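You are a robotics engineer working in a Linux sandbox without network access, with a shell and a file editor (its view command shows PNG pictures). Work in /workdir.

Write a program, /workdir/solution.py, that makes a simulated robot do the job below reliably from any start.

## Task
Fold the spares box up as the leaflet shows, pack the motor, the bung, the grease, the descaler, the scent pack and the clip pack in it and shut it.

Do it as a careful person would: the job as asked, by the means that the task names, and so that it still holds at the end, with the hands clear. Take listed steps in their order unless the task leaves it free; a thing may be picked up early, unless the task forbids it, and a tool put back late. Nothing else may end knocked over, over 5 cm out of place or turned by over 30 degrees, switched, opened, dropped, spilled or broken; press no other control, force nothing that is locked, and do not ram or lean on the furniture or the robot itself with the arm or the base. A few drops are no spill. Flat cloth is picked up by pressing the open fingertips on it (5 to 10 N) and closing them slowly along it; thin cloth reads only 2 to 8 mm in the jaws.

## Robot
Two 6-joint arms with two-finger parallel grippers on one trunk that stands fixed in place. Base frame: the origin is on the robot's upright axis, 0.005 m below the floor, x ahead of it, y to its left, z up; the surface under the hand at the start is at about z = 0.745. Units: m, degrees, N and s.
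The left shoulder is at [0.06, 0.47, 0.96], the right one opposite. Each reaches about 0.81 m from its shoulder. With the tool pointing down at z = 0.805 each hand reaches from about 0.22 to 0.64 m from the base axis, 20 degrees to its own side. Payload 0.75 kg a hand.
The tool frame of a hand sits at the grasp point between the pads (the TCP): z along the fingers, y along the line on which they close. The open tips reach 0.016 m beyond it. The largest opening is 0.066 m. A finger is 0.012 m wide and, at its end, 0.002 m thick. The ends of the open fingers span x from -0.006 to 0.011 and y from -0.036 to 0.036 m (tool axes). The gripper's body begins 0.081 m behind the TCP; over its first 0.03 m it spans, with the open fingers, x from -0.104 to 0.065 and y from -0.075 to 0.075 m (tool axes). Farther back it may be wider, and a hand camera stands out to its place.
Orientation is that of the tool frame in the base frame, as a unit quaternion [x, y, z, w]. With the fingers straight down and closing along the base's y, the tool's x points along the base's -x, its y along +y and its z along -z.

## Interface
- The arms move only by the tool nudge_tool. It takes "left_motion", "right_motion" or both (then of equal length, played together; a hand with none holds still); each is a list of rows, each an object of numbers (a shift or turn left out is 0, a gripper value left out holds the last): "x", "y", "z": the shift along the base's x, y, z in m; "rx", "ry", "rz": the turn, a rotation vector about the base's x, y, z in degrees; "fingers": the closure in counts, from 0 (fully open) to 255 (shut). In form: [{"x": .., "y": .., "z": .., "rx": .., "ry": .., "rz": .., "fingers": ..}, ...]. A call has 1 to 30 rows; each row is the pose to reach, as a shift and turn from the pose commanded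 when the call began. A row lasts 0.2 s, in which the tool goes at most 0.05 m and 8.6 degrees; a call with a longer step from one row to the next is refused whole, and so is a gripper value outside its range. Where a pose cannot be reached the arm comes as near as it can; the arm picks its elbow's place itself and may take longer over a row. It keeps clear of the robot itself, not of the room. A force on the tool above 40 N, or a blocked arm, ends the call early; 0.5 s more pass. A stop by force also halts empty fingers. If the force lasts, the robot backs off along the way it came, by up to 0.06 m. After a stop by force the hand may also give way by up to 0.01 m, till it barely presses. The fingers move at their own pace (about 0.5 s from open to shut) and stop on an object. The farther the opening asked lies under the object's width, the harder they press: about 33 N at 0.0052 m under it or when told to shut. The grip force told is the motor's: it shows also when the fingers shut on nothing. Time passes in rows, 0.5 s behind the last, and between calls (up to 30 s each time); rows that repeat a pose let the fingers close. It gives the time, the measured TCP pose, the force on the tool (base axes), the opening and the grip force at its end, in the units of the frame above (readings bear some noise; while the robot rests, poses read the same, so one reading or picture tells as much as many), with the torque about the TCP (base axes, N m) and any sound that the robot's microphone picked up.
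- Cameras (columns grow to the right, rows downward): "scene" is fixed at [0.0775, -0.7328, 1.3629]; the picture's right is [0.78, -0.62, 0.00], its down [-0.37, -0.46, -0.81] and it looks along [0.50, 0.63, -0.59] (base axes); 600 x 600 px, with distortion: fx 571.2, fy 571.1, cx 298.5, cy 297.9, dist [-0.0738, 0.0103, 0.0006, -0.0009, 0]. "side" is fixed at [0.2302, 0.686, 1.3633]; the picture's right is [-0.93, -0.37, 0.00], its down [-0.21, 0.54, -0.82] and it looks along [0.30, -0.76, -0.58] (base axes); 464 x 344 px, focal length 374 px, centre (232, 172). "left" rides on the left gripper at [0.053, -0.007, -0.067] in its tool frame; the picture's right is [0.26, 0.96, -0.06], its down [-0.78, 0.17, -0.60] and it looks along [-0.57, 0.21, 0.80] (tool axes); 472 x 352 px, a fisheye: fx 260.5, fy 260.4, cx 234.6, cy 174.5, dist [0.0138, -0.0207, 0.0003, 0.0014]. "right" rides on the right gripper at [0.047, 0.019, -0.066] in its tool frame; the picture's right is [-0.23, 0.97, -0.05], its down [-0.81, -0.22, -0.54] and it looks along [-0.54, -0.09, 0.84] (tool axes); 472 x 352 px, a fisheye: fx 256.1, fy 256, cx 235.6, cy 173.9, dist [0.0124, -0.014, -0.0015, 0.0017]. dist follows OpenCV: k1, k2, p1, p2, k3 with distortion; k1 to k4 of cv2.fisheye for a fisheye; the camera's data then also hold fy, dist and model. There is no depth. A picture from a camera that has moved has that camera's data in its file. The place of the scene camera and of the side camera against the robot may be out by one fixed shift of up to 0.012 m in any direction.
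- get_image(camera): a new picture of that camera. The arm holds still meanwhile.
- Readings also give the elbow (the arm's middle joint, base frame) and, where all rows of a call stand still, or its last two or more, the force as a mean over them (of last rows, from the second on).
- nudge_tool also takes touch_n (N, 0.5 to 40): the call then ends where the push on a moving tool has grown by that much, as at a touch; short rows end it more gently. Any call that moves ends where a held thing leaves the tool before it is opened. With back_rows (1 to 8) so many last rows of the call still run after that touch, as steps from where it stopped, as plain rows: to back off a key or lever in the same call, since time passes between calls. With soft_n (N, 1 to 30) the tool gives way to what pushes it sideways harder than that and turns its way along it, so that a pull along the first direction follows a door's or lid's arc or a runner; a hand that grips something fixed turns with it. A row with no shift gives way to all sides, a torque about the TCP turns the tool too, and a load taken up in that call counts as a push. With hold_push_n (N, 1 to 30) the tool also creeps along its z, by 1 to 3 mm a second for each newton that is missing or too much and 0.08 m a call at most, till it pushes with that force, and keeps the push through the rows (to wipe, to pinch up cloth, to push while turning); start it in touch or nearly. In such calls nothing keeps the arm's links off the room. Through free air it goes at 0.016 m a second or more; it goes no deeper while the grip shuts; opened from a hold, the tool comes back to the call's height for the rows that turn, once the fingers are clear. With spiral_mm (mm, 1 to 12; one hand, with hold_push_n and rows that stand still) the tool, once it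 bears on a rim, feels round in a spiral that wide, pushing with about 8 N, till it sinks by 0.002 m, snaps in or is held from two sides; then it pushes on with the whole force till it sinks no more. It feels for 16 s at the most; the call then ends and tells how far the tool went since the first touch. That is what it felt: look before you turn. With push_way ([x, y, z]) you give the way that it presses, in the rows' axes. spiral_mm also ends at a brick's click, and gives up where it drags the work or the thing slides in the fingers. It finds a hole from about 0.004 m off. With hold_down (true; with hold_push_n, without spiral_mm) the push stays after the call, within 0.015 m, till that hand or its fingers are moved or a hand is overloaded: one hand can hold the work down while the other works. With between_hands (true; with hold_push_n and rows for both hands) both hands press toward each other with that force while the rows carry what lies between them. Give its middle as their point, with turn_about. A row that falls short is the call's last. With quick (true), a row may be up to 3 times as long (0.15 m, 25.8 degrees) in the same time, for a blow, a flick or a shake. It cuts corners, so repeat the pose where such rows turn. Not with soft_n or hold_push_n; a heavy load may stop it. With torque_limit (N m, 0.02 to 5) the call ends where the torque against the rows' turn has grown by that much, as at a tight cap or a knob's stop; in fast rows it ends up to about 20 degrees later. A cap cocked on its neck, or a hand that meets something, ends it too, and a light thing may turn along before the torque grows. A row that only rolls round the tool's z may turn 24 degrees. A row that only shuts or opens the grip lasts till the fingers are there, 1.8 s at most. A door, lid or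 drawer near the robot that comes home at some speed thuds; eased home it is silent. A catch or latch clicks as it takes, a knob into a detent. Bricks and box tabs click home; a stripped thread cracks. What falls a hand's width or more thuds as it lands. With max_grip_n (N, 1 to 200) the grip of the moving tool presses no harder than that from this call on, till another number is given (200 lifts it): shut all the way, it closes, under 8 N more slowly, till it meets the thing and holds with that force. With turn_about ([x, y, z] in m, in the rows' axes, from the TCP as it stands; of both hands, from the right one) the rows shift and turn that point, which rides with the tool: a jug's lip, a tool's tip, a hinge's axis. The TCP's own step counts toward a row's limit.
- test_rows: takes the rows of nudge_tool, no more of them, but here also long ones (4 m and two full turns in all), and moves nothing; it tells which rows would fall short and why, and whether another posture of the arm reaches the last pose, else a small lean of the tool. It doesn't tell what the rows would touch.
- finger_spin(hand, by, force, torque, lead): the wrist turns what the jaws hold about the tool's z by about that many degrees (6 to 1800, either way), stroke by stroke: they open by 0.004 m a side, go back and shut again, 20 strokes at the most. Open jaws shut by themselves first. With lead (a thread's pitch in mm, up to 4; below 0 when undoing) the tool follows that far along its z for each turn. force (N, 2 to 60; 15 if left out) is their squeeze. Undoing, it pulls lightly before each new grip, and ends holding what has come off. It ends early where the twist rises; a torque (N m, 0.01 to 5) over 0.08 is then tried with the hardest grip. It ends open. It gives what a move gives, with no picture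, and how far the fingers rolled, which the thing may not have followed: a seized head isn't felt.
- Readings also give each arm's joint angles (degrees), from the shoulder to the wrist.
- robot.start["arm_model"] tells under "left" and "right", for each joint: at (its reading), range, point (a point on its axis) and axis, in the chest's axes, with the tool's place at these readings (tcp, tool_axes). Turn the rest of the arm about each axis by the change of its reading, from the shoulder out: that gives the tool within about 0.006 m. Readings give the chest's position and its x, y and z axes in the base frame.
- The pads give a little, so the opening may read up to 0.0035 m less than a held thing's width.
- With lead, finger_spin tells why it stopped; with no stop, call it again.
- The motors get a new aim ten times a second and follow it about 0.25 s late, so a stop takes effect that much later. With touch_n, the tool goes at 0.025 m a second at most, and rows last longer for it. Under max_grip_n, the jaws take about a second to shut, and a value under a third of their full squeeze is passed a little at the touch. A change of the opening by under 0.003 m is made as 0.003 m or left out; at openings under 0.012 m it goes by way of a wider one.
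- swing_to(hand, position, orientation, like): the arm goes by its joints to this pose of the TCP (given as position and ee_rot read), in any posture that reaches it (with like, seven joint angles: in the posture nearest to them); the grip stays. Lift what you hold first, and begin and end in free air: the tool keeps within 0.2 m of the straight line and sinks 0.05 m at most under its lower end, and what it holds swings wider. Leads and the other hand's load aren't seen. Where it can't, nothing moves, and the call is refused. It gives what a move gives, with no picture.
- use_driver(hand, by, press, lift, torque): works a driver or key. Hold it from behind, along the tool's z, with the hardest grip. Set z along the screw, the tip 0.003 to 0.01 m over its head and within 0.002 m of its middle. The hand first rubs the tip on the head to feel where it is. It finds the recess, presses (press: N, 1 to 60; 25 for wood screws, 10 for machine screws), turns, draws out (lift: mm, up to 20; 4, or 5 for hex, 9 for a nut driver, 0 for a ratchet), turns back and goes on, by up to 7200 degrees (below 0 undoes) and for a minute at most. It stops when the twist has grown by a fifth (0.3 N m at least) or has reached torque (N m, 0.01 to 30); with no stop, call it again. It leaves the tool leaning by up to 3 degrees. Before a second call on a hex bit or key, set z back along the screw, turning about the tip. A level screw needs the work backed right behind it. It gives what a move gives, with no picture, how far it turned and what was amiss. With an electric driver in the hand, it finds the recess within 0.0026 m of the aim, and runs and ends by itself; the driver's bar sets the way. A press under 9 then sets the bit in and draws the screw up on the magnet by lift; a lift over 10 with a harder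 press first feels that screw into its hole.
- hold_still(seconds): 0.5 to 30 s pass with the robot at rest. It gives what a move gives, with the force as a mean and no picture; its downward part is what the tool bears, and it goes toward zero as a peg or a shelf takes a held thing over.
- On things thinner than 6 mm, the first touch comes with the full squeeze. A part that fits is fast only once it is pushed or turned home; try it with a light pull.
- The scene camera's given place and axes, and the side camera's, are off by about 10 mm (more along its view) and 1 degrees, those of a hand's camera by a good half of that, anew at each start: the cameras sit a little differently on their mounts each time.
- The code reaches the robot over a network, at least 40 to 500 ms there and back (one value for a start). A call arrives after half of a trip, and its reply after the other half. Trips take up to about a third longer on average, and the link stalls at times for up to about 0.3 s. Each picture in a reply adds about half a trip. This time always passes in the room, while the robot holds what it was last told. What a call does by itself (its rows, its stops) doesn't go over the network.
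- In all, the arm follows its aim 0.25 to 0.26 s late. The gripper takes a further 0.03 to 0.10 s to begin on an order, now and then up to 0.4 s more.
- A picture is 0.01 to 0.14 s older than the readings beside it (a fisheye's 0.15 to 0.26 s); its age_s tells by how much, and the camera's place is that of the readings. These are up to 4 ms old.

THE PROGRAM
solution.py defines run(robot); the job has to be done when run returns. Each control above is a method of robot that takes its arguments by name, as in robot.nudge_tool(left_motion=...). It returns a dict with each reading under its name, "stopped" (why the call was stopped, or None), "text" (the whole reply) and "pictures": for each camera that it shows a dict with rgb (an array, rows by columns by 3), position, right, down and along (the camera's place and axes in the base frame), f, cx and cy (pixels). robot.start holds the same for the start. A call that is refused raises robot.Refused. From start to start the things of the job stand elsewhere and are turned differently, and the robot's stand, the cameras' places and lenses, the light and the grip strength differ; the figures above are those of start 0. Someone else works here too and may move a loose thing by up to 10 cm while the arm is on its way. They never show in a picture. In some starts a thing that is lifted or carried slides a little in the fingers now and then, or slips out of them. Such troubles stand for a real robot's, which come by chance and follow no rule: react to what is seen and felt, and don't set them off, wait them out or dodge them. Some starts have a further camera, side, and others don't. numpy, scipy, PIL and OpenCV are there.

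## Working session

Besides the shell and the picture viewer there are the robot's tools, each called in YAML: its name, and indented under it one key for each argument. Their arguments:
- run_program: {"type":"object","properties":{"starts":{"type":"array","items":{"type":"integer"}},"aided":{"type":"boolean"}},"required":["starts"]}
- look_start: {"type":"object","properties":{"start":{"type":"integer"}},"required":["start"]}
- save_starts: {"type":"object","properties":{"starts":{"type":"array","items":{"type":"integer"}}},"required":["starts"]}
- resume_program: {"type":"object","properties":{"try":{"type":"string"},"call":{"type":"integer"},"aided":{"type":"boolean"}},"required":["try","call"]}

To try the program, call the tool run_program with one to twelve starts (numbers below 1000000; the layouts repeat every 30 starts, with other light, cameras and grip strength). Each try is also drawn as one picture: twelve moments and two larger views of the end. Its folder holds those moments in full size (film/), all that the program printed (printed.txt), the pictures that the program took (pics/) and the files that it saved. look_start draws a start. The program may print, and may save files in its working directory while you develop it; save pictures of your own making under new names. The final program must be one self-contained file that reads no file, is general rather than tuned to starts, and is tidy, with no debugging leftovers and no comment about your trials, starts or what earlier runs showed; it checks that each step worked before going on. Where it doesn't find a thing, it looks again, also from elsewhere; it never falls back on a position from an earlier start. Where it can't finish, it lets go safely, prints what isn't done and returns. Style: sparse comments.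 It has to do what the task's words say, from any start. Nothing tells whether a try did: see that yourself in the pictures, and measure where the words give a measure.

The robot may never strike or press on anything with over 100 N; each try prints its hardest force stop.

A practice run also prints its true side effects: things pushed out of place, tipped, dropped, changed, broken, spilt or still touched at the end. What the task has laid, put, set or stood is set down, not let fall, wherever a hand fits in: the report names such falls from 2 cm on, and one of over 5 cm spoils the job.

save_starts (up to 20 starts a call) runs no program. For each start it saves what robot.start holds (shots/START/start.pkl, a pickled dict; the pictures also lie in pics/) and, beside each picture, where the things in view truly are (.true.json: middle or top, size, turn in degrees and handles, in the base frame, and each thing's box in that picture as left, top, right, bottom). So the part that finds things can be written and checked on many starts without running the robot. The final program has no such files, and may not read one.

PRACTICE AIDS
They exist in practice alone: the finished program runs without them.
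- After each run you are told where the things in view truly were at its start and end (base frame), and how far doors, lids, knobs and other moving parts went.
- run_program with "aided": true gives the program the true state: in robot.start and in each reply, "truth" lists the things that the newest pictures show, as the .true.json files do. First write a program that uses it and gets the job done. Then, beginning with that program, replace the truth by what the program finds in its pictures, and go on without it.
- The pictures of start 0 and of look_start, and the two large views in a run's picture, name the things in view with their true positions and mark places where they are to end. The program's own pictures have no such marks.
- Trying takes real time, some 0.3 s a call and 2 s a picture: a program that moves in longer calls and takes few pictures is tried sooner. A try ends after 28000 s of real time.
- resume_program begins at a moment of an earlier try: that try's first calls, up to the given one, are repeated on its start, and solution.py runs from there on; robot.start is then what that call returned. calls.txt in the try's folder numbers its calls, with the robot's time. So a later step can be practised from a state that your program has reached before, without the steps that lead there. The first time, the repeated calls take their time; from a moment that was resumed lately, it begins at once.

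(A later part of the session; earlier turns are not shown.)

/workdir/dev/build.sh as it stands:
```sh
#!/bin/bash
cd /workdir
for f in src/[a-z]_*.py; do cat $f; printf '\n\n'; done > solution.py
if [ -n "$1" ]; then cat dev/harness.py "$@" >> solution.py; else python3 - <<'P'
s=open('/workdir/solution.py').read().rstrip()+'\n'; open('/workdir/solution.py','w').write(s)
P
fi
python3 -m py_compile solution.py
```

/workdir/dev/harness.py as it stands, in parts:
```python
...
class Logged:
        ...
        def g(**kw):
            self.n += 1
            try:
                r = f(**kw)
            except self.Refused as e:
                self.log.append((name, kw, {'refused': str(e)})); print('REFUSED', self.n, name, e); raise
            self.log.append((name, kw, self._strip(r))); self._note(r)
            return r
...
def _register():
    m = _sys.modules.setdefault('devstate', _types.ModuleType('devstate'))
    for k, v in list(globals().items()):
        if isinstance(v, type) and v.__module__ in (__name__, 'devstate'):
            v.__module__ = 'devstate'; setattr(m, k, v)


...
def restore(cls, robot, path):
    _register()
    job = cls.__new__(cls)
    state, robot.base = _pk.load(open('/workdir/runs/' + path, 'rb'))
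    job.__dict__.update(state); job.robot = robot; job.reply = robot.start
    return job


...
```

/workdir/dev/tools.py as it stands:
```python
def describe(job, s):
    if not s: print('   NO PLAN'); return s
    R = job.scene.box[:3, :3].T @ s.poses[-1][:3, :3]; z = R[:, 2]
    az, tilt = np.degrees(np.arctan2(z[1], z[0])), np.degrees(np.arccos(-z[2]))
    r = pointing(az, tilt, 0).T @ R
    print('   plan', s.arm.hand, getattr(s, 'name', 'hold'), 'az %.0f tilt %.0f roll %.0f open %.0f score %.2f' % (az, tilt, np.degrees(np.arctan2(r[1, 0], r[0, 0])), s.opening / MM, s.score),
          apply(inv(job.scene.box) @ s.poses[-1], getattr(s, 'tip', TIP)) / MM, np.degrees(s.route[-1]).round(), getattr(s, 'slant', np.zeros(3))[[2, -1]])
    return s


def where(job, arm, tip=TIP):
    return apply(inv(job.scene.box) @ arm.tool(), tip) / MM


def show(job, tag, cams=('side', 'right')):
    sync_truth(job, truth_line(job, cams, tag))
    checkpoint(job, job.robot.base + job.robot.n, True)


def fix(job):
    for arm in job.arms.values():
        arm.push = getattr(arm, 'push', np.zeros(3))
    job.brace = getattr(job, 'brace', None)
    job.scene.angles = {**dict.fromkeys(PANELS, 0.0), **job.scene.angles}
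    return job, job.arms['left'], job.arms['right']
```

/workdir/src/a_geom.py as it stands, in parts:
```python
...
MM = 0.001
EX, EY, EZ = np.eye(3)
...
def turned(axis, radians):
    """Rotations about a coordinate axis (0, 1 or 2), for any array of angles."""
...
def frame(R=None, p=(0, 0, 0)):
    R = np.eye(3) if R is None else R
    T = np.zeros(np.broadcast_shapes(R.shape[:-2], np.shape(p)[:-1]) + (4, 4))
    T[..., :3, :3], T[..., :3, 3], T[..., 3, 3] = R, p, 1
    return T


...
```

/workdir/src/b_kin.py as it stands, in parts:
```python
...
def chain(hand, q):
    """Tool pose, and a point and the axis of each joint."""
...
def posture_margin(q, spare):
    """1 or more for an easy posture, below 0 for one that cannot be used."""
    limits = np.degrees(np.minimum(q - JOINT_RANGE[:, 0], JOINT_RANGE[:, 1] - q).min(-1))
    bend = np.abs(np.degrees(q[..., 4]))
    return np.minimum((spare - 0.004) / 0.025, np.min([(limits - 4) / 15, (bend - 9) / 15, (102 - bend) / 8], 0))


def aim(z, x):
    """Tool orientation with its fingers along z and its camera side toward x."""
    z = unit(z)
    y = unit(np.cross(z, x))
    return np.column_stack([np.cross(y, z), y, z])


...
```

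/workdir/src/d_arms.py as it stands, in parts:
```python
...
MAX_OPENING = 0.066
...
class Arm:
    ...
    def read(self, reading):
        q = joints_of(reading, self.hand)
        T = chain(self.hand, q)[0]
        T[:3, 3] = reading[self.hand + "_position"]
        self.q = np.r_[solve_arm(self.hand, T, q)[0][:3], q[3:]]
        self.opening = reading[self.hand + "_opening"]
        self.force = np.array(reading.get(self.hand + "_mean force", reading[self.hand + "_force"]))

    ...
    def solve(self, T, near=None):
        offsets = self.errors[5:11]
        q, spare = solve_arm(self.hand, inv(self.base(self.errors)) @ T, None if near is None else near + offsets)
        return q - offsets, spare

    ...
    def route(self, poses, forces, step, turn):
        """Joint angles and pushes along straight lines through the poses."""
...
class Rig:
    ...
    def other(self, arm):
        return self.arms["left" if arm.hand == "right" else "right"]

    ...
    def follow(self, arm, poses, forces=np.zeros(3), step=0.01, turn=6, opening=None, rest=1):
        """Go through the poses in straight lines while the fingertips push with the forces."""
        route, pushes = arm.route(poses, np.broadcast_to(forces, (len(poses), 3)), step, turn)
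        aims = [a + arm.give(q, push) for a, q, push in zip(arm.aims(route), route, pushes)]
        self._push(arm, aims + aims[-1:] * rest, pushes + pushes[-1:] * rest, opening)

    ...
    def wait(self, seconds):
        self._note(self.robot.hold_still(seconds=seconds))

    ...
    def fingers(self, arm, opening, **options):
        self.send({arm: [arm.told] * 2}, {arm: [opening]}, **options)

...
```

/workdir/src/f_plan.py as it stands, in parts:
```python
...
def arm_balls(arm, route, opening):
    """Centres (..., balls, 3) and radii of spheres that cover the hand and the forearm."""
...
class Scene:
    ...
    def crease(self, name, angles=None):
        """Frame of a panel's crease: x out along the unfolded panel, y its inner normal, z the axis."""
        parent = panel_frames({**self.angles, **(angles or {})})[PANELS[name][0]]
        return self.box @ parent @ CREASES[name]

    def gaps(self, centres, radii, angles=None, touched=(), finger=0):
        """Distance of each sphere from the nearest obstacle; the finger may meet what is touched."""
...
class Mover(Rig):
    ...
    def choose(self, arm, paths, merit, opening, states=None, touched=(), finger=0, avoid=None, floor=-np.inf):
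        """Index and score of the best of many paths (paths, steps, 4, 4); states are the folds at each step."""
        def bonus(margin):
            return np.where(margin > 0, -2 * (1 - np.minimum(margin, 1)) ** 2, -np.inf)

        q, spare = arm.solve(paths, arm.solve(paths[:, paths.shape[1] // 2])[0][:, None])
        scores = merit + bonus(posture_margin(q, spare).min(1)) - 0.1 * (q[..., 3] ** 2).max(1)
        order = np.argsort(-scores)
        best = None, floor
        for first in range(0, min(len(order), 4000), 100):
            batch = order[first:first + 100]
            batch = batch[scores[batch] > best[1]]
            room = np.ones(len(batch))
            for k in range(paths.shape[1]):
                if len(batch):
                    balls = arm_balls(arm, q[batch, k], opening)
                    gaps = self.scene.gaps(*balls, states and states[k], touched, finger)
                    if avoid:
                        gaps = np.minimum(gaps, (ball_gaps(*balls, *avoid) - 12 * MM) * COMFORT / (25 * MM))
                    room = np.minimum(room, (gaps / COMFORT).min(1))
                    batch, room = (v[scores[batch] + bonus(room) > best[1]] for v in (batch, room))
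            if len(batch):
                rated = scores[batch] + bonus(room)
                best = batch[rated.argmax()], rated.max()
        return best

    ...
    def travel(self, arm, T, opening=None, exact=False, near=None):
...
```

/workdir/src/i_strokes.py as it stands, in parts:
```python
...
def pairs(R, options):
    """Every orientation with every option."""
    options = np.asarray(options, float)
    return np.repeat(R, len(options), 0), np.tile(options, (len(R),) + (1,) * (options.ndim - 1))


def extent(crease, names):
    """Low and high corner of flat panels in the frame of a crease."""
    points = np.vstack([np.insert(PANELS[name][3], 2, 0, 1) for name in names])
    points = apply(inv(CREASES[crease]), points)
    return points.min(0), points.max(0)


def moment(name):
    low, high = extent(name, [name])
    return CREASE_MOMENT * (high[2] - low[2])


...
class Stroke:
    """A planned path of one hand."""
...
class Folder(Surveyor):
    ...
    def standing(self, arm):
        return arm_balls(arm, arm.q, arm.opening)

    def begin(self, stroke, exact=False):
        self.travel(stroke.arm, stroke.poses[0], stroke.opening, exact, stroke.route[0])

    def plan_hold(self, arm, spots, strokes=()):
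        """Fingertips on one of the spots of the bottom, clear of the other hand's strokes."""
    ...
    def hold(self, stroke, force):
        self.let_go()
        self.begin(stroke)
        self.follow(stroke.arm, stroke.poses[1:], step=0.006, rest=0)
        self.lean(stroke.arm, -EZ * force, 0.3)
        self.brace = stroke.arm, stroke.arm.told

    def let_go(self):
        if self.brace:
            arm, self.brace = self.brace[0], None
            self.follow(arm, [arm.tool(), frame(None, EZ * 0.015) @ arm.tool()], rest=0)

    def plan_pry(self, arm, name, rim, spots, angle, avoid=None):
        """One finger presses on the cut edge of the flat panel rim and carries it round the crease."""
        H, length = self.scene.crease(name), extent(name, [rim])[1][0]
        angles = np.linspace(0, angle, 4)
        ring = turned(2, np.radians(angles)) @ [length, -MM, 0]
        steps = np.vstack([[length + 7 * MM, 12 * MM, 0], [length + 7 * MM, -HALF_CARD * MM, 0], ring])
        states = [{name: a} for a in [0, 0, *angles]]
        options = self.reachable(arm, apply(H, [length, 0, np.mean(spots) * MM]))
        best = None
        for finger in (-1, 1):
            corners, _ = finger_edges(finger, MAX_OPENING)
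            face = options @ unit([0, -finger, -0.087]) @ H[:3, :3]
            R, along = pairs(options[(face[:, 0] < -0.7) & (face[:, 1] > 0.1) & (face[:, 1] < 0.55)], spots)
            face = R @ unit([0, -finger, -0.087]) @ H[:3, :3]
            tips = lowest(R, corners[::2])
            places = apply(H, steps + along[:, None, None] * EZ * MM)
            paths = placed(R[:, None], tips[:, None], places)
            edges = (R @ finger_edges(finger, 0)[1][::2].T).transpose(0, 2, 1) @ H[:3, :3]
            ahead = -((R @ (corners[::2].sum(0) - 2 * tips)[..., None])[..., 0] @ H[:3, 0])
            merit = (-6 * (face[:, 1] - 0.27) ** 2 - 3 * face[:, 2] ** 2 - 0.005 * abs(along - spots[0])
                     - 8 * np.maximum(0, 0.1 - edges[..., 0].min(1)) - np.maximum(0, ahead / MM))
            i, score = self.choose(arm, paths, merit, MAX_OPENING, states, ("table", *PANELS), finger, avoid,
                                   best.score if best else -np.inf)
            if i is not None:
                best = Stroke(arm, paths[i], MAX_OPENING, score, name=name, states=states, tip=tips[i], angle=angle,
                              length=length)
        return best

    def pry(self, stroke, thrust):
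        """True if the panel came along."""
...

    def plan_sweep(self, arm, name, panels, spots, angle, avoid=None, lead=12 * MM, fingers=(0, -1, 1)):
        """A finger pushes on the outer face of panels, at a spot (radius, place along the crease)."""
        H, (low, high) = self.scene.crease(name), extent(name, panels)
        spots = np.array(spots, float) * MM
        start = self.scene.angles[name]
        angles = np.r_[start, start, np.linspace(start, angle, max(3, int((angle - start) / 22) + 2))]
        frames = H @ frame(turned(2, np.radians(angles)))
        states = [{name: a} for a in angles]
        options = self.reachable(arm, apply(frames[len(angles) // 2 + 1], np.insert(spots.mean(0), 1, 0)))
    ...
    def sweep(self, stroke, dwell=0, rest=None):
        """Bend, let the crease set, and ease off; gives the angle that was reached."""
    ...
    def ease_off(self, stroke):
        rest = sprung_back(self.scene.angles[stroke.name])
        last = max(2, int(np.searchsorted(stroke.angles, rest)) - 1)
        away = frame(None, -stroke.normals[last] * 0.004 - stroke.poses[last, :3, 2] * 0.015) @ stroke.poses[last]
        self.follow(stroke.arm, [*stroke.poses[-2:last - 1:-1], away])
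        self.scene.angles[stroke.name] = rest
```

resume_program:
  try: "021_start21"
  call: 105
  aided: true

```text
start 21: the program ran to its end; ended at 327 s after 10 calls; force stops 0; side effects: spares is still touched; spares left side is still touched; spares left front ear is still touched; picture: runs/023_start21/film.png
truly, at the start (base frame, m): spares box middle [0.398, 0.012, 0.747], turned -2.0 degrees; motor middle [0.555, 0.48, 0.76], turned 17.0 degrees; spares box inside top [0.398, 0.013, 0.748], turned -2.0 degrees; bung middle [0.4, 0.423, 0.756], turned 64.0 degrees; grease middle [0.532, -0.232, 0.756], turned 166.0 degrees; descaler middle [0.581, 0.314, 0.757], turned 69.0 degrees; scent pack middle [0.711, -0.208, 0.758], turned 161.0 degrees; clip pack middle [0.424, -0.312, 0.754], turned -153.0 degrees; spares box wall top middle [0.392, -0.124, 0.747], turned to -0.0 degrees (shut 90.0, open 0.0); spares box front wall middle [0.393, -0.096, 0.747], turned to -0.0 degrees (shut 90.0, open 0.0); spares box left front ear middle [0.277, -0.091, 0.747], turned to -0.0 degrees (shut 90.0, open 0.0); spares box inner wall middle [0.391, -0.153, 0.747], turned to -0.0 degrees (shut 90.0, open 0.0); spares box left side middle [0.28, 0.016, 0.747], turned to -0.0 degrees (shut 90.0, open 0.0); spares box left back ear middle [0.285, 0.123, 0.747], turned to 0.0 degrees (shut 90.0, open 0.0); spares box left lid wing middle [0.299, 0.228, 0.747], turned to 0.0 degrees (shut 90.0, open 0.0); spares box right front ear middle [0.51, -0.1, 0.747], turned to -0.0 degrees (shut 90.0, open 0.0)
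truly, at the end (base frame, m): spares box middle [0.402, 0.012, 0.747], turned -2.0 degrees; motor middle [0.555, 0.48, 0.76], turned 17.0 degrees; spares box inside top [0.402, 0.014, 0.748], turned -2.0 degrees; bung middle [0.4, 0.423, 0.756], turned 64.0 degrees; grease middle [0.542, -0.232, 0.756], turned 173.0 degrees; descaler middle [0.581, 0.314, 0.757], turned 69.0 degrees; scent pack middle [0.711, -0.208, 0.758], turned 161.0 degrees; clip pack middle [0.424, -0.312, 0.754], turned -153.0 degrees; spares box left front ear middle [0.325, -0.093, 0.765], turned to -4.2 degrees (shut 90.0, open 0.0); spares box left side middle [0.329, 0.014, 0.764], turned to 138.1 degrees (shut 90.0, open 0.0); spares box back wall middle [0.405, 0.119, 0.747], turned to 0.0 degrees (shut 90.0, open 0.0); spares box front wall middle [0.399, -0.095, 0.747], turned to -0.0 degrees (shut 90.0, open 0.0); spares box wall top middle [0.398, -0.124, 0.747], turned to 0.1 degrees (shut 90.0, open 0.0); spares box left back ear middle [0.33, 0.121, 0.766], turned to -7.2 degrees (shut 90.0, open 0.0); spares box right side middle [0.516, 0.009, 0.757], turned to 24.6 degrees (shut 90.0, open 0.0); spares box inner wall middle [0.397, -0.153, 0.747], turned to 0.5 degrees (shut 90.0, open 0.0)
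truly, parts that move: spares box wall top turns from 90 (shut) to 0 (open) degrees: -0 at the start, -0 to 3.4 on the way, 0.1 at the end; spares box front wall turns from 90 (shut) to 0 (open) degrees: -0 at the start, -4.7 to -0 on the way, -0 at the end; spares box left front ear turns from 90 (shut) to 0 (open) degrees: -0 at the start, -4.2 to 16.6 on the way, -4.2 at the end; spares box inner wall turns from 90 (shut) to 0 (open) degrees: -0 at the start, -0 to 0.5 on the way, 0.5 at the end; spares box left side turns from 90 (shut) to 0 (open) degrees: -0 at the start, -0 to 138.1 on the way, 138.1 at the end; spares box left back ear turns from 90 (shut) to 0 (open) degrees: 0 at the start, -7.2 to 0 on the way, -7.2 at the end; spares box left lid wing turns from 90 (shut) to 0 (open) degrees: 0 at the start, 0 to 0 on the way, 0 at the end; spares box right front ear turns from 90 (shut) to 0 (open) degrees: -0 at the start, -0 to 18.6 on the way, 18.6 at the end
300.0 [0.394, 0.0357, 0.7614] [-0.5, 1.2, 25.3] [0.3372, -0.0475, 0.8212] [-12.2, -4.1, 8.7] None
301.9 [0.3942, 0.0356, 0.7615] [-0.5, 0.2, 25.9] [0.3389, -0.0478, 0.8208] [-12.0, -1.0, 9.9] None
308.0 [0.3946, 0.0358, 0.7604] [0.2, 0.4, 23.0] [0.3534, -0.0568, 0.8179] [-6.3, -1.3, 4.7] None
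309.6 [0.3946, 0.0358, 0.7604] [0.4, 0.3, 22.9] [0.3544, -0.057, 0.818] [-7.2, -2.4, 6.1] None
315.6 [0.3947, 0.0358, 0.7604] [0.1, 0.8, 23.2] [0.3545, -0.057, 0.818] [-7.3, -3.4, 7.1] None
317.2 [0.3947, 0.0358, 0.7604] [0.0, 0.3, 22.3] [0.355, -0.0573, 0.8176] [-8.0, -0.2, 5.6] None
319.8 [0.3947, 0.0358, 0.7604] [0.7, 0.6, 23.5] [0.355, -0.0574, 0.8176] [-7.7, -0.2, 6.5] None
322.5 [0.3948, 0.0358, 0.7604] [0.6, 0.2, 24.2] [0.3551, -0.0574, 0.8175] [-8.3, -0.6, 6.7] None
325.1 [0.3948, 0.0358, 0.7604] [0.0, 0.0, 22.8] [0.3551, -0.0574, 0.8175] [-8.0, -0.7, 6.9] None
327.2 [0.3948, 0.0358, 0.7604] [0.4, 0.9, 24.1] [0.3551, -0.0574, 0.8175] [-8.2, -0.5, 6.9] None
real time 36
```

```bash
cd /workdir && cat > dev/lead.py <<'E'
import sys,pickle,glob,numpy as np
sys.path.insert(0,'/workdir'); import solution as S
S._register()
st,_=pickle.load(open('/workdir/runs/'+sys.argv[1],'rb'))
log=pickle.load(open(glob.glob('/workdir/runs/%s*/log.pkl'%sys.argv[2])[0],'rb'))
T={h:S.chain(h,a.told)[0] for h,a in st['arms'].items()}
np.set_printoptions(precision=1,suppress=True,linewidth=200)
for i,(n,kw,r) in enumerate(log):
    for h in T:
        if h+'_motion' in kw:
            w=kw[h+'_motion'][-1]; g=lambda ks:[w.get(k,0) for k in ks]
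            T[h]=S.frame(S.Rotation.from_rotvec(g(['rx','ry','rz']),degrees=True).as_matrix()@T[h][:3,:3],T[h][:3,3]+g('xyz'))
    if 'left_position' in r:
        d={h:(T[h][:3,3]-r[h+'_position'])*1000 for h in T}
        if n=='hold_still' or np.linalg.norm(d['right'])>20: print(i,n,r['time_s'],*[x for h in T for x in (d[h],round(np.linalg.norm(d[h])),r[h+'_force'])])
E
python3 dev/lead.py 020_start21/ck_98.pkl 021; python3 dev/lead.py 007_start21/ck_cal.pkl 019;  python3 dev/lead.py 007_start21/ck_cal.pkl 012 | tail -8
```

```text
7 nudge_tool 293.9 [ -8.   12.  -25.8] 30 [-0.8, 2.6, 27.5] [ 32.  -12.    4.2] 34 [-16.8, -8.3, 12.9]
8 nudge_tool 295.8 [ -8.2  12.  -25.9] 30 [0.8, 1.4, 27.2] [ 34.6 -14.9   2.6] 38 [-14.2, -3.7, 10.5]
9 nudge_tool 297.4 [ -8.4  12.  -26. ] 30 [-0.7, 1.9, 27.0] [ 36.5 -17.3   1.4] 40 [-13.9, -3.0, 9.9]
10 nudge_tool 299.0 [ -8.6  11.7 -25.9] 30 [0.4, 1.7, 26.7] [ 37.3 -19.8   0.9] 42 [-12.5, -1.0, 9.4]
11 hold_still 330.6 [ -9.3  10.8 -25.3] 29 [-3.3, 2.2, 0.8] [ 37.5 -19.3   2.4] 42 [-0.3, 0.4, -0.2]
12 hold_still 361.6 [ -9.3  10.8 -25.3] 29 [-3.1, 2.3, 0.7] [ 37.5 -19.3   2.4] 42 [0.1, 0.1, -0.1]
14 nudge_tool 366.4 [ -9.3  10.8 -25.3] 29 [-2.6, 2.8, 1.0] [ 37.2 -19.4   6.9] 43 [1.3, 3.5, -6.6]
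17 nudge_tool 369.5 [ -9.3  10.8 -25.3] 29 [-2.5, 1.8, 0.7] [241.1 -58.3 121.7] 276 [1.1, 2.2, -7.0]
6 nudge_tool 168.0 [ -8.7  14.  -28.7] 33 [0.5, -1.1, 21.9] [ 8.6  2.7 25.6] 27 [11.1, 7.6, -5.5]
10 nudge_tool 175.1 [ -9.   14.  -28.8] 33 [2.1, -2.6, 23.0] [-19.3  22.4  16.6] 34 [15.0, 4.1, -1.2]
11 nudge_tool 177.0 [ -9.2  14.1 -29.1] 34 [1.3, -1.5, 21.5] [-39.5  28.9  -2.6] 49 [15.7, 1.1, 5.3]
12 nudge_tool 182.2 [ -5.1  16.2 -28.9] 34 [-2.8, -0.7, 22.6] [-1.2 10.5 26. ] 28 [11.0, 7.3, -5.9]
26 nudge_tool 218.5 [ -7.3  11.9 -23.9] 28 [-0.7, 1.3, 21.3] [24.1 -3.6  5.8] 25 [-8.3, -5.0, 4.6]
27 nudge_tool 220.3 [ -7.8  11.9 -23.7] 28 [0.6, 0.0, 20.6] [ 42.  -10.    9.8] 44 [-10.9, 0.9, 4.3]
28 nudge_tool 225.6 [-18.4   6.  -23.8] 31 [1.7, -0.2, 18.8] [ 38.3 -10.7   8.6] 41 [-14.6, -12.3, 4.0]
29 nudge_tool 228.0 [-18.3   6.  -23.8] 31 [0.4, 1.0, 20.3] [ 0.3  5.5 19.8] 21 [5.1, 12.8, -2.2]
50 nudge_tool 272.1 [  3.7 351.4 223. ] 416 [-0.7, -2.4, 30.3] [-166.6 -396.6  223.7] 485 [-3.5, -2.5, 3.9]
53 nudge_tool 275.6 [  3.7 351.4 223. ] 416 [0.2, -2.0, 29.5] [-166.6 -395.6  238.5] 491 [8.0, 5.1, -4.8]
54 nudge_tool 280.3 [  3.7 351.4 223. ] 416 [0.0, -2.4, 30.5] [-186.7 -388.6  212.5] 481 [3.6, 0.4, 5.5]
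57 nudge_tool 286.1 [  3.7 351.4 223. ] 416 [0.3, -2.3, 31.1] [-166.8 -395.8  225.4] 485 [-7.2, -3.5, 2.8]
60 nudge_tool 289.8 [  3.7 351.4 223. ] 416 [0.2, -1.8, 30.5] [-165.9 -395.8  225.5] 485 [-7.4, -4.4, 3.1]
61 nudge_tool 294.9 [  3.7 351.4 223. ] 416 [-1.0, -2.6, 30.0] [-191.  -388.9  206.7] 480 [6.7, 0.3, 7.6]
64 nudge_tool 300.7 [  3.7 351.4 223. ] 416 [0.4, -2.5, 31.2] [-168.3 -394.4  224.5] 484 [-6.8, -4.1, 3.8]
67 hold_still 333.4 [  3.7 351.4 223. ] 416 [0.7, -2.4, 30.6] [-168.3 -394.4  224.5] 484 [-7.3, -3.5, 2.7]
```

```bash
cd /workdir && python3 - <<'P'
s=open('src/f_plan.py').read()
s=s.replace("balls = arm_balls(arm, q[batch, k], opening)","balls = arm_balls(arm, q[batch, k], np.broadcast_to(opening, paths.shape[1])[k])")
open('src/f_plan.py','w').write(s)
s=open('src/i_strokes.py').read()
s=s.replace('''    def plan_sweep(''','''    def plan_pinch(self, arm, name, panels, spots, angles, opening, avoid=None):
        """The jaws take a panel by its faces at a spot (radius, place along the crease) and turn it."""
        lean = np.radians(np.arange(-75, 76, 5))
        grips = np.array([aim([-np.cos(a), 0, np.sin(a)], [s * np.sin(a), 0, s * np.cos(a)]) for a in lean for s in (-1, 1)])
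        grips, at = pairs(grips, np.insert(np.array(spots, float) * MM, 1, 0, 1))
        turns = self.scene.crease(name) @ frame(turned(2, np.radians([angles[0], angles[0], *angles])))
        paths = turns @ frame(grips, at)[:, None]
        paths[:, 0] = paths[:, 0] @ frame(None, -0.04 * EZ)
        states = [{}, {}] + [{name: a} for a in angles]
        merit = -0.5 * grips[:, 2, 2] ** 2 - 10 * np.linalg.norm(at - at[0], axis=1)
        i, score = self.choose(arm, paths, merit, [opening] * 2 + [3 * MM] * len(angles), states, panels, 0, avoid)
        return i is not None and Stroke(arm, paths[i], opening, score, name=name, states=states, angles=angles)

    def plan_sweep(''')
open('src/i_strokes.py','w').write(s)
P
cat > dev/e12.py <<'E'
def experiment(robot):
    job, L, R = fix(restore(Folder, robot, '020_start21/ck_98.pkl'))
    group = lambda s: [('side', s), ('front ear', s), ('back ear', s)]
    pinch = lambda s, avoid=None: job.plan_pinch(R, ('side', s), group(s), [(42, s * 78)], [62, 78, 95, 110, 125, 141], MAX_OPENING, avoid)
    plans = [pinch(s) for s in (1, -1)]
    job.hold(describe(job, job.plan_hold(L, [(0, 0), (0, 20), (0, 45), (0, 68)], plans)), 20)
    for s in (-1, 1):
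        st = describe(job, pinch(s, job.standing(L)))
        job.begin(st)
        job.follow(R, st.poses[1:2])
        job.fingers(R, 0)
        show(job, 'pinched %.1f' % (R.opening / MM), ('right',))
        job.follow(R, st.poses[3:], turn=4)
        job.wait(20 if s > 0 else 3)
        show(job, 'bent', ('right',))
        job.follow(R, st.poses[-2:2:-1])
        job.fingers(R, 0.03)
        job.follow(R, [st.poses[3] @ frame(None, -0.04 * EZ)])
        show(job, 'free')
    for s, a in ((1, 130), (-1, 155)):
        n = ('front ear', s)
        st = describe(job, job.plan_sweep(R, n, [n], [(40, -s * 128), (32, -s * 128)], a, job.standing(L)))
        job.sweep(st)
        show(job, 'bent', ('right',))
        job.ease_off(st)
        show(job, 'free')
E
dev/build.sh dev/tools.py dev/e12.py && python3 dev/dry.py 020_start21 98 2>&1 | tail -30
```

```text
Traceback (most recent call last):
  File "/workdir/solution.py", line 1202, in run
    experiment(r)
    ~~~~~~~~~~^^^
  File "/workdir/solution.py", line 1290, in experiment
    job.hold(describe(job, job.plan_hold(L, [(0, 0), (0, 20), (0, 45), (0, 68)], plans)), 20)
                           ~~~~~~~~~~~~~^^^^^^^^^^^^^^^^^^^^^^^^^^^^^^^^^^^^^^^^^^^^^^^
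  File "/workdir/solution.py", line 978, in plan_hold
    states = [{}] + [state for stroke in strokes for state in stroke.states[::-2]]
                                                              ^^^^^^^^^^^^^
AttributeError: 'bool' object has no attribute 'states'

real time 0
```

```bash
cd /workdir && cat > dev/an12.py <<'E'
import sys,pickle,numpy as np
sys.path.insert(0,'/workdir'); from solution import *; import solution as S
np.set_printoptions(precision=1,suppress=True,linewidth=200)
class Rb: start={}
job,L,R=fix(restore(Folder,Rb,'020_start21/ck_98.pkl'))
for s in (-1,1):
  for a in (0,20,40,55):
    for c in (-1,1):
      b=np.radians(-s*a); G=frame(aim([-np.cos(b),0,np.sin(b)],[c*np.sin(b),0,c*np.cos(b)]),[0.042,0,s*0.078])
      out=[]
      for ang in (62,95,125,141):
        T=job.scene.crease(('side',s))@frame(turned(2,np.radians(ang)))@G
        q,sp=R.solve(T); g=job.scene.gaps(*arm_balls(R,q,0.066 if ang==62 else 0.003),{('side',s):ang if ang>62 else 25},[('side',s),('front ear',s)])
        out.append('m%.1f q5 %.0f gap %.0f(%d)'%(posture_margin(q,sp),np.degrees(q[4]),g.min()/MM,g.argmin()))
      print(s,a,c,*out,sep=' | ')
E
python3 dev/an12.py
```

```text
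-1 | 0 | -1 | m2.1 q5 42 gap -6(43) | m1.8 q5 57 gap 25(16) | m0.7 q5 87 gap 19(16) | m-0.5 q5 106 gap 13(16)
-1 | 0 | 1 | m0.3 q5 42 gap -6(32) | m1.7 q5 57 gap 25(0) | m0.7 q5 87 gap 19(0) | m-0.5 q5 106 gap 13(0)
-1 | 20 | -1 | m0.5 q5 17 gap -6(37) | m1.6 q5 34 gap 24(17) | m1.3 q5 68 gap 18(17) | m0.5 q5 84 gap 9(38)
-1 | 20 | 1 | m0.5 q5 17 gap -6(38) | m1.6 q5 34 gap 26(0) | m1.3 q5 68 gap 20(0) | m0.5 q5 84 gap 9(37)
-1 | 40 | -1 | m1.1 q5 -26 gap -2(37) | m1.2 q5 27 gap 24(17) | m1.5 q5 56 gap 18(17) | m0.9 q5 71 gap -2(38)
-1 | 40 | 1 | m1.1 q5 -26 gap -2(38) | m1.2 q5 27 gap 28(0) | m1.5 q5 56 gap 22(0) | m0.9 q5 71 gap -2(37)
-1 | 55 | -1 | m2.1 q5 -47 gap 4(37) | m2.1 q5 -43 gap 21(46) | m1.5 q5 57 gap 15(44) | m1.0 q5 67 gap -13(38)
-1 | 55 | 1 | m1.3 q5 -47 gap 4(47) | m1.7 q5 -43 gap 11(48) | m1.5 q5 57 gap 1(48) | m1.0 q5 67 gap -13(37)
1 | 0 | -1 | m-2.6 q5 110 gap 6(0) | m0.7 q5 67 gap 25(16) | m-0.5 q5 40 gap 19(16) | m1.2 q5 43 gap 13(16)
1 | 0 | 1 | m-2.6 q5 110 gap 6(16) | m0.7 q5 67 gap 25(0) | m1.4 q5 40 gap 19(0) | m1.2 q5 43 gap 13(0)
1 | 20 | -1 | m-0.9 q5 98 gap 10(0) | m1.3 q5 43 gap 26(16) | m0.1 q5 11 gap 20(16) | m1.4 q5 -30 gap 9(32)
1 | 20 | 1 | m-0.9 q5 98 gap 9(17) | m1.3 q5 43 gap 24(1) | m0.1 q5 11 gap 18(1) | m1.4 q5 -30 gap 9(43)
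1 | 40 | -1 | m0.0 q5 73 gap 12(0) | m1.4 q5 34 gap 28(16) | m0.7 q5 -20 gap 22(16) | m1.5 q5 -36 gap -2(32)
1 | 40 | 1 | m0.0 q5 73 gap 9(17) | m1.4 q5 34 gap 24(1) | m0.7 q5 -20 gap 18(1) | m1.5 q5 -36 gap -2(43)
1 | 55 | -1 | m0.3 q5 65 gap 4(48) | m1.3 q5 40 gap 11(47) | m0.5 q5 -39 gap 1(47) | m1.3 q5 -49 gap -13(32)
1 | 55 | 1 | m0.3 q5 65 gap 10(17) | m1.3 q5 40 gap 22(46) | m1.5 q5 -39 gap 15(45) | m1.3 q5 -49 gap -13(43)
```

```bash
cd /workdir && cat > dev/e12.py <<'E'
def experiment(robot):
    job, L, R = fix(restore(Folder, robot, '020_start21/ck_98.pkl'))
    group = lambda s: [('side', s), ('front ear', s), ('back ear', s)]
    pinch = lambda s, avoid=None: job.plan_pinch(R, ('side', s), group(s), [(42, s * 80)], [68, 80, 95, 110, 122], MAX_OPENING, avoid)
    plans = [pinch(s) for s in (1, -1)]
    job.hold(describe(job, job.plan_hold(L, [(0, 0), (0, 20), (0, 45), (0, 68)], plans)), 20)
    for s in (-1, 1):
        st = describe(job, pinch(s, job.standing(L)))
        H = job.scene.crease(('side', s)); way = lambda a: H[:3, :3] @ turned(2, np.radians(a))
        out = frame(None, -way(68)[:, 1] * 0.008)
        job.travel(R, out @ st.poses[0], MAX_OPENING, near=st.route[0])
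        job.follow(R, out @ st.poses[1:2])
        job.follow(R, st.poses[1:2], opening=0, step=0.002, rest=3)
        show(job, 'pinched %.1f' % (R.opening / MM), ('right',))
        F = moment(('side', s)) / 0.03
        job.follow(R, st.poses[3:], np.outer([0, 0, 0.4, 0.8], way(122)[:, 1] * F), turn=4)
        show(job, 'turned', ('right',))
        end = frame(None, (way(142) - way(122))[:, 0] * 0.028 + way(122)[:, 1] * 0.005) @ st.poses[-1]
        job.follow(R, [end], way(140)[:, 1] * F, opening=0.014, step=0.004)
        show(job, 'bent', ('right',))
        if s > 0: job.wait(30)
        job.follow(R, st.poses[-2:2:-1], opening=0.03)
        job.follow(R, [st.poses[3] @ frame(None, -0.04 * EZ)])
        show(job, 'free')
    for s, a in ((1, 130), (-1, 155)):
        n = ('front ear', s)
        st = describe(job, job.plan_sweep(R, n, [n], [(40, -s * 128), (32, -s * 128)], a, job.standing(L)))
        job.sweep(st)
        show(job, 'bent', ('right',))
        job.ease_off(st)
        show(job, 'free')
E
dev/build.sh dev/tools.py dev/e12.py && python3 dev/dry.py 020_start21 98 2>&1 | tail -30
```

```text
   plan left hold az -102 tilt 40 roll -150 open 0 score -1.24 [-1.7 42.   5.7] [-38.  47.  88. -54.  46. -37.] [0. 0.]
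   plan right ('side', -1) az 171 tilt 32 roll 82 open 66 score -1.20 [-77.4 -81.7  22.7] [ 46.  51.  69.  29.  78. -51.] [0. 0.]
  !! posture right -0.51 [ 71.6  24.8 105.4 -28.2  38.9   3.8]
  !! gaps right 120 -5
  !! gaps right 115 3
pinched 0.0 #99 box None 
turned #100 box None 
bent #101 box None 
free #103 box None 
   plan right ('side', 1) az 66 tilt 57 roll 141 open 66 score -1.29 [ 73.2 -66.6  29.4] [ 37.  42. 105. 132.  29. -10.] [0. 0.]
pinched 0.0 #104 box None 
turned #105 box None 
  !! gaps right 118 4
bent #106 box None 
free #108 box None 
   plan right ('front ear', 1) az 102 tilt 50 roll 60 open 66 score -0.26 [111.  -55.1  45.1] [ 31.  51.  69.  62.  54. -43.] [0.2 0. ]
sweep ('front ear', 1) 130 [ 0.3  0.7 -0.5]
bent #109 box None 
free #111 box None 
   plan right ('front ear', -1) az 70 tilt 60 roll 105 open 66 score -0.11 [-116.1  -43.4   33.8] [ 59.  30. 126. -11. -38. 111.] [0. 0.]
  !! posture right -0.52 [ 50.2  28.9 142.4 -17.9 -55.1 107.8]
sweep ('front ear', -1) 155 [-0.3  0.4 -0.7]
bent #112 box None 
free #114 box None 
real time 2
```

```bash
cd /workdir && python3 - <<'P'
s=open('dev/e12.py').read()
s=s.replace("[68, 80, 95, 110, 122]","[80, 88, 98, 110, 122]")
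s=s.replace("        st = describe(job, pinch(s, job.standing(L)))\n","""        st = describe(job, job.plan_sweep(R, ('side', s), group(s), [(44, s * 30), (44, s * 60)], 92, job.standing(L)))
        job.sweep(st); job.ease_off(st)
        st = describe(job, pinch(s, job.standing(L)))
""")
s=s.replace("-way(68)[:, 1] * 0.008","-way(80)[:, 1] * 0.003")
open('dev/e12.py','w').write(s)
P
dev/build.sh dev/tools.py dev/e12.py && python3 dev/dry.py 020_start21 98 2>&1 | grep -v "box None"
```

```text
   plan left hold az -102 tilt 40 roll -150 open 0 score -1.24 [-1.7 42.   5.7] [-38.  47.  88. -54.  46. -37.] [0. 0.]
   plan right ('side', -1) az 85 tilt 70 roll -45 open 66 score -2.18 [-102.3  -60.    44.4] [ 45.  35. 125. -43. -57. -30.] [0.4 0.9]
  !! gaps right 141 2
sweep ('side', -1) 92 [ 2.7 -0.1 -0.1]
   plan right ('side', -1) az 171 tilt 32 roll 82 open 66 score -0.03 [-77.4 -81.7  22.7] [ 46.  51.  69.  29.  78. -51.] [0. 0.]
  !! posture right -0.47 [ 63.2  25.7 100.1  -7.7  43.1 -18.5]
   plan right ('side', 1) az 102 tilt 50 roll 15 open 66 score -2.07 [ 93.4 -60.   44.1] [ 31.  46.  82.  67.  50. -98.] [0.9 0. ]
sweep ('side', 1) 92 [-2.7  0.1 -0.1]
   plan right ('side', 1) az 27 tilt 35 roll -68 open 66 score -0.66 [ 77.4 -79.   22.7] [ 49.  40.  93. -42.  18.  -5.] [0. 0.]
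   plan right ('front ear', 1) az 116 tilt 30 roll 45 open 66 score -0.16 [ 89.4 -56.5  49.9] [ 37.  51.  60.  35.  64. -45.] [0.2 0. ]
sweep ('front ear', 1) 130 [ 0.5  0.6 -0.4]
   plan right ('front ear', -1) az 70 tilt 60 roll 105 open 66 score -0.12 [-101.1  -51.5   39.9] [ 56.  29. 126. -16. -38. 114.] [0. 0.]
  !! posture right -0.53 [ 50.   26.7 140.8 -19.6 -51.4 110.2]
sweep ('front ear', -1) 155 [-0.7  0.5 -0.6]
real time 3
```

resume_program:
  try: "020_start21"
  call: 98
  aided: true

```text
start 21: the program ran to its end; ended at 445 s after 54 calls; force stops 0; side effects: spares is still touched; picture: runs/024_start21/film.png
truly, at the start (base frame, m): spares box middle [0.398, 0.012, 0.747], turned -2.0 degrees; motor middle [0.555, 0.48, 0.76], turned 17.0 degrees; spares box inside top [0.398, 0.013, 0.748], turned -2.0 degrees; bung middle [0.4, 0.423, 0.756], turned 64.0 degrees; grease middle [0.532, -0.232, 0.756], turned 166.0 degrees; descaler middle [0.581, 0.314, 0.757], turned 69.0 degrees; scent pack middle [0.711, -0.208, 0.758], turned 161.0 degrees; clip pack middle [0.424, -0.312, 0.754], turned -153.0 degrees; spares box wall top middle [0.392, -0.124, 0.747], turned to -0.0 degrees (shut 90.0, open 0.0); spares box front wall middle [0.393, -0.096, 0.747], turned to -0.0 degrees (shut 90.0, open 0.0); spares box left front ear middle [0.277, -0.091, 0.747], turned to -0.0 degrees (shut 90.0, open 0.0); spares box inner wall middle [0.391, -0.153, 0.747], turned to -0.0 degrees (shut 90.0, open 0.0); spares box left side middle [0.28, 0.016, 0.747], turned to -0.0 degrees (shut 90.0, open 0.0); spares box left back ear middle [0.285, 0.123, 0.747], turned to 0.0 degrees (shut 90.0, open 0.0); spares box left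 lid wing middle [0.299, 0.228, 0.747], turned to 0.0 degrees (shut 90.0, open 0.0); spares box right front ear middle [0.51, -0.1, 0.747], turned to -0.0 degrees (shut 90.0, open 0.0)
truly, at the end (base frame, m): spares box middle [0.416, 0.022, 0.747], turned 0.0 degrees; motor middle [0.555, 0.48, 0.76], turned 17.0 degrees; spares box inside top [0.416, 0.024, 0.748], turned 0.0 degrees; bung middle [0.4, 0.423, 0.756], turned 64.0 degrees; grease middle [0.542, -0.232, 0.756], turned 173.0 degrees; descaler middle [0.581, 0.314, 0.757], turned 69.0 degrees; scent pack middle [0.711, -0.208, 0.758], turned 161.0 degrees; clip pack middle [0.424, -0.312, 0.754], turned -153.0 degrees; spares box back wall middle [0.417, 0.13, 0.747], turned to 0.0 degrees (shut 90.0, open 0.0); spares box left front ear middle [0.327, -0.083, 0.774], turned to 20.7 degrees (shut 90.0, open 0.0); spares box right back ear middle [0.517, 0.128, 0.771], turned to -1.0 degrees (shut 90.0, open 0.0); spares box right side middle [0.515, 0.022, 0.771], turned to 72.9 degrees (shut 90.0, open 0.0); spares box left side middle [0.317, 0.023, 0.771], turned to 73.1 degrees (shut 90.0, open 0.0); spares box left back ear middle [0.318, 0.13, 0.771], turned to -1.2 degrees (shut 90.0, open 0.0); spares box wall top middle [0.415, -0.114, 0.747], turned to 1.1 degrees (shut 90.0, open 0.0); spares box inner wall middle [0.415, -0.142, 0.748], turned to 0.6 degrees (shut 90.0, open 0.0)
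truly, parts that move: spares box wall top turns from 90 (shut) to 0 (open) degrees: -0 at the start, -0 to 1.3 on the way, 1.1 at the end; spares box front wall turns from 90 (shut) to 0 (open) degrees: -0 at the start, -1.8 to -0 on the way, 0 at the end; spares box left front ear turns from 90 (shut) to 0 (open) degrees: -0 at the start, -0.4 to 42.1 on the way, 20.7 at the end; spares box inner wall turns from 90 (shut) to 0 (open) degrees: -0 at the start, -0 to 0.6 on the way, 0.6 at the end; spares box left side turns from 90 (shut) to 0 (open) degrees: -0 at the start, -0 to 134.8 on the way, 73.1 at the end; spares box left back ear turns from 90 (shut) to 0 (open) degrees: 0 at the start, -1.2 to 0 on the way, -1.2 at the end; spares box left lid wing turns from 90 (shut) to 0 (open) degrees: 0 at the start, 0 to 0 on the way, 0 at the end; spares box right front ear turns from 90 (shut) to 0 (open) degrees: -0 at the start, -0.5 to 125.1 on the way, 67 at the end
   plan left hold az -102 tilt 40 roll -150 open 0 score -1.24 [-1.7 42.   5.7] [-38.  47.  88. -54.  46. -37.] [0. 0.]
   plan right ('side', -1) az 85 tilt 70 roll -45 open 66 score -2.18 [-102.3  -60.    44.4] [ 45.  35. 125. -43. -57. -30.] [0.4 0.9]
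sweep ('side', -1) 90 [ 2.7 -0.1 -0.1]
   plan right ('side', -1) az 171 tilt 32 roll 82 open 66 score -0.03 [-77.4 -81.7  22.7] [ 46.  51.  69.  29.  78. -51.] [0. 0.]
pinched 2.5 #111 box (([3.6,3.6,1.4]),2,0) Lside=77 Rside=25
turned #113 box (([-0.4,5.6,1.4]),1,0) Lside=121
bent #115 box (([-0.4,5.6,1.4]),1,0) LBear=-1 Lside=135
free #119 box (([-0.4,5.6,1.4]),1,0) LBear=-1 LFear=6 Lside=73 Rside=25
   plan right ('side', 1) az 101 tilt 50 roll 15 open 66 score -2.29 [ 93.4 -60.   44.1] [ 31.  47.  81.  67.  51. -97.] [0.9 0. ]
sweep ('side', 1) 95 [-2.7  0.1 -0.1]
   plan right ('side', 1) az 62 tilt 53 roll 139 open 66 score -0.79 [ 73.8 -67.3  28.4] [ 38.  41. 103. 130.  22.  -7.] [0. 0.]
pinched 2.2 #127 box (([-0.4,5.6,1.4]),1,0) LBear=-1 Lside=73 RFear=8 Rside=78
turned #129 box (([-0.4,5.6,1.4]),1,0) Fwall=-2 LBear=-1 Lside=73 RFear=4 Rside=121 Wtop=1
bent #131 box (([-0.4,5.6,1.4]),1,0) Iwall=1 LBear=-1 Rside=134
free #136 box (([-0.4,5.6,1.4]),1,0) LBear=-1 Lside=73 RBear=-1 RFear=6 Rside=80
   plan right ('front ear', 1) az 85 tilt 20 roll -0 open 66 score -0.12 [ 69.3 -62.7  40.8] [ 43.  42.  78.  20.  44. -52.] [0.1 0.1]
sweep ('front ear', 1) 131 [ 0.7  0.8 -0.1]
bent #140 box (([-0.4,5.6,1.4]),1,0) LBear=-1 Lside=73 RBear=-1 RFear=125 Rside=73
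free #143 box (([-0.4,5.6,1.4]),1,0) Iwall=1 LBear=-1 RBear=-1 RFear=67 Rside=73
   plan right ('front ear', -1) az 80 tilt 60 roll 75 open 0 score -0.13 [-83.6 -51.8  40.5] [ 47.  34. 124. -41. -44.  92.] [0.3 0. ]
sweep ('front ear', -1) 149 [-0.9  0.5 -0.3]
sweep ('front ear', -1) 150 [-1.4  0.7 -0.4]
sweep ('front ear', -1) 176 [-1.8  0.9 -0.5]
bent #149 box (([12.6,18.6,1.4]),1,0) LBear=-1 LFear=21 Lside=84 RBear=-1 Rside=73 Wtop=1
free #152 box (([-0.4,4.6,1.4]),2,0) Iwall=1 LBear=-1 LFear=21 Lside=73 RBear=-1 Rside=73 Wtop=1
real time 208
```

```bash
cd /workdir && python3 - <<'P'
s=open('src/i_strokes.py').read()
s=s.replace('''        best = None
        for finger in fingers:''','''        if abs(H[2, 2]) > 0.7:
            options = options[abs(options[:, :, 2] @ H[:3, 2]) > 0.8]
        best = None
        for finger in fingers:''')
s=s.replace("H, length = self.scene.crease(name), extent(name, [rim])[1][0]","H, length = self.scene.crease(name), extent(name, [rim])[1][0] - 3.1 * MM * (rim == \"inner\")")
open('src/i_strokes.py','w').write(s)
P
cat > dev/e14.py <<'E'
def ear(job, arm, n, a):
    s = n[1] * (1 if 'back' in n[0] else -1)
    st = describe(job, job.plan_sweep(arm, n, [n], [(36, s * 128), (30, s * 128)], a, job.standing(job.other(arm))))
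    job.sweep(st); job.ease_off(st)
    show(job, 'ear')


def experiment(robot):
    job, L, R = fix(restore(Folder, robot, '024_start21/ck_143.pkl'))
    ear(job, R, ('front ear', -1), 125)
    job.travel(R, frame(aim(-EZ, -EX), [0.38, -0.2, 0.9]))
    plans = [job.plan_sweep(L, ('back ear', s), [('back ear', s)], [(36, s * 128)], 145) for s in (1, -1)]
    job.let_go(); job.travel(L, frame(aim(-EZ, -EX), [0.38, 0.25, 0.9]))
    job.hold(describe(job, job.plan_hold(R, [(0, -30), (0, -50), (0, -70)], plans)), 15)
    for s in (1, -1): ear(job, L, ('back ear', s), 145)
    job.travel(L, frame(aim(-EZ, -EX), [0.38, 0.25, 0.9]))
    job.let_go(); job.travel(R, frame(aim(-EZ, -EX), [0.38, -0.2, 0.9]))
    job.hold(describe(job, job.plan_hold(L, [(0, 30)])), 24)
    st = describe(job, job.plan_pry(R, 'front', 'inner', [0], 42, job.standing(L)))
    job.pry(st, 5.5)
    show(job, 'pried')
E
dev/build.sh dev/tools.py dev/e14.py && python3 dev/dry.py 024_start21 143 2>&1 | grep -v "box None"
```

```text
   plan right ('front ear', -1) az 85 tilt 20 roll -15 open 66 score -0.13 [-75.3 -66.   43.1] [ 50.  33.  95.  21.  35. -62.] [0.1 0. ]
sweep ('front ear', -1) 125 [-0.6  1.  -0.2]
   plan right hold az 92 tilt 40 roll 120 open 0 score -0.91 [ -3.4 -27.5   5.1] [42. 44. 92. 68. 30. 17.] [0. 0.]
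   plan left ('back ear', 1) az -109 tilt 20 roll -15 open 66 score -0.13 [81.  57.  41.3] [-40.  49.  65. -18.  63.  69.] [0.1 0.1]
sweep ('back ear', 1) 145 [ 0.9 -0.7 -0.3]
   plan left ('back ear', -1) az -81 tilt 20 roll -0 open 66 score -0.14 [-81.9  56.3  41. ] [-49.  32.  98. -16.  37.  51.] [0.2 0.1]
sweep ('back ear', -1) 145 [-0.9 -0.6 -0.3]
   plan left hold az -103 tilt 40 roll -135 open 0 score -0.85 [-2.8 27.5  5.5] [-39.  48.  84. -52.  47. -26.] [0. 0.]
   plan right front az 105 tilt 10 roll 105 open 66 score -0.03 [   0.  -161.6   70.7] [42. 31. 89. 13. 54. 37.] [0. 0.]
pry front [ 0.1 -0.1  0.1] [ 0.2 -1.8  0.2]
real time 1
```

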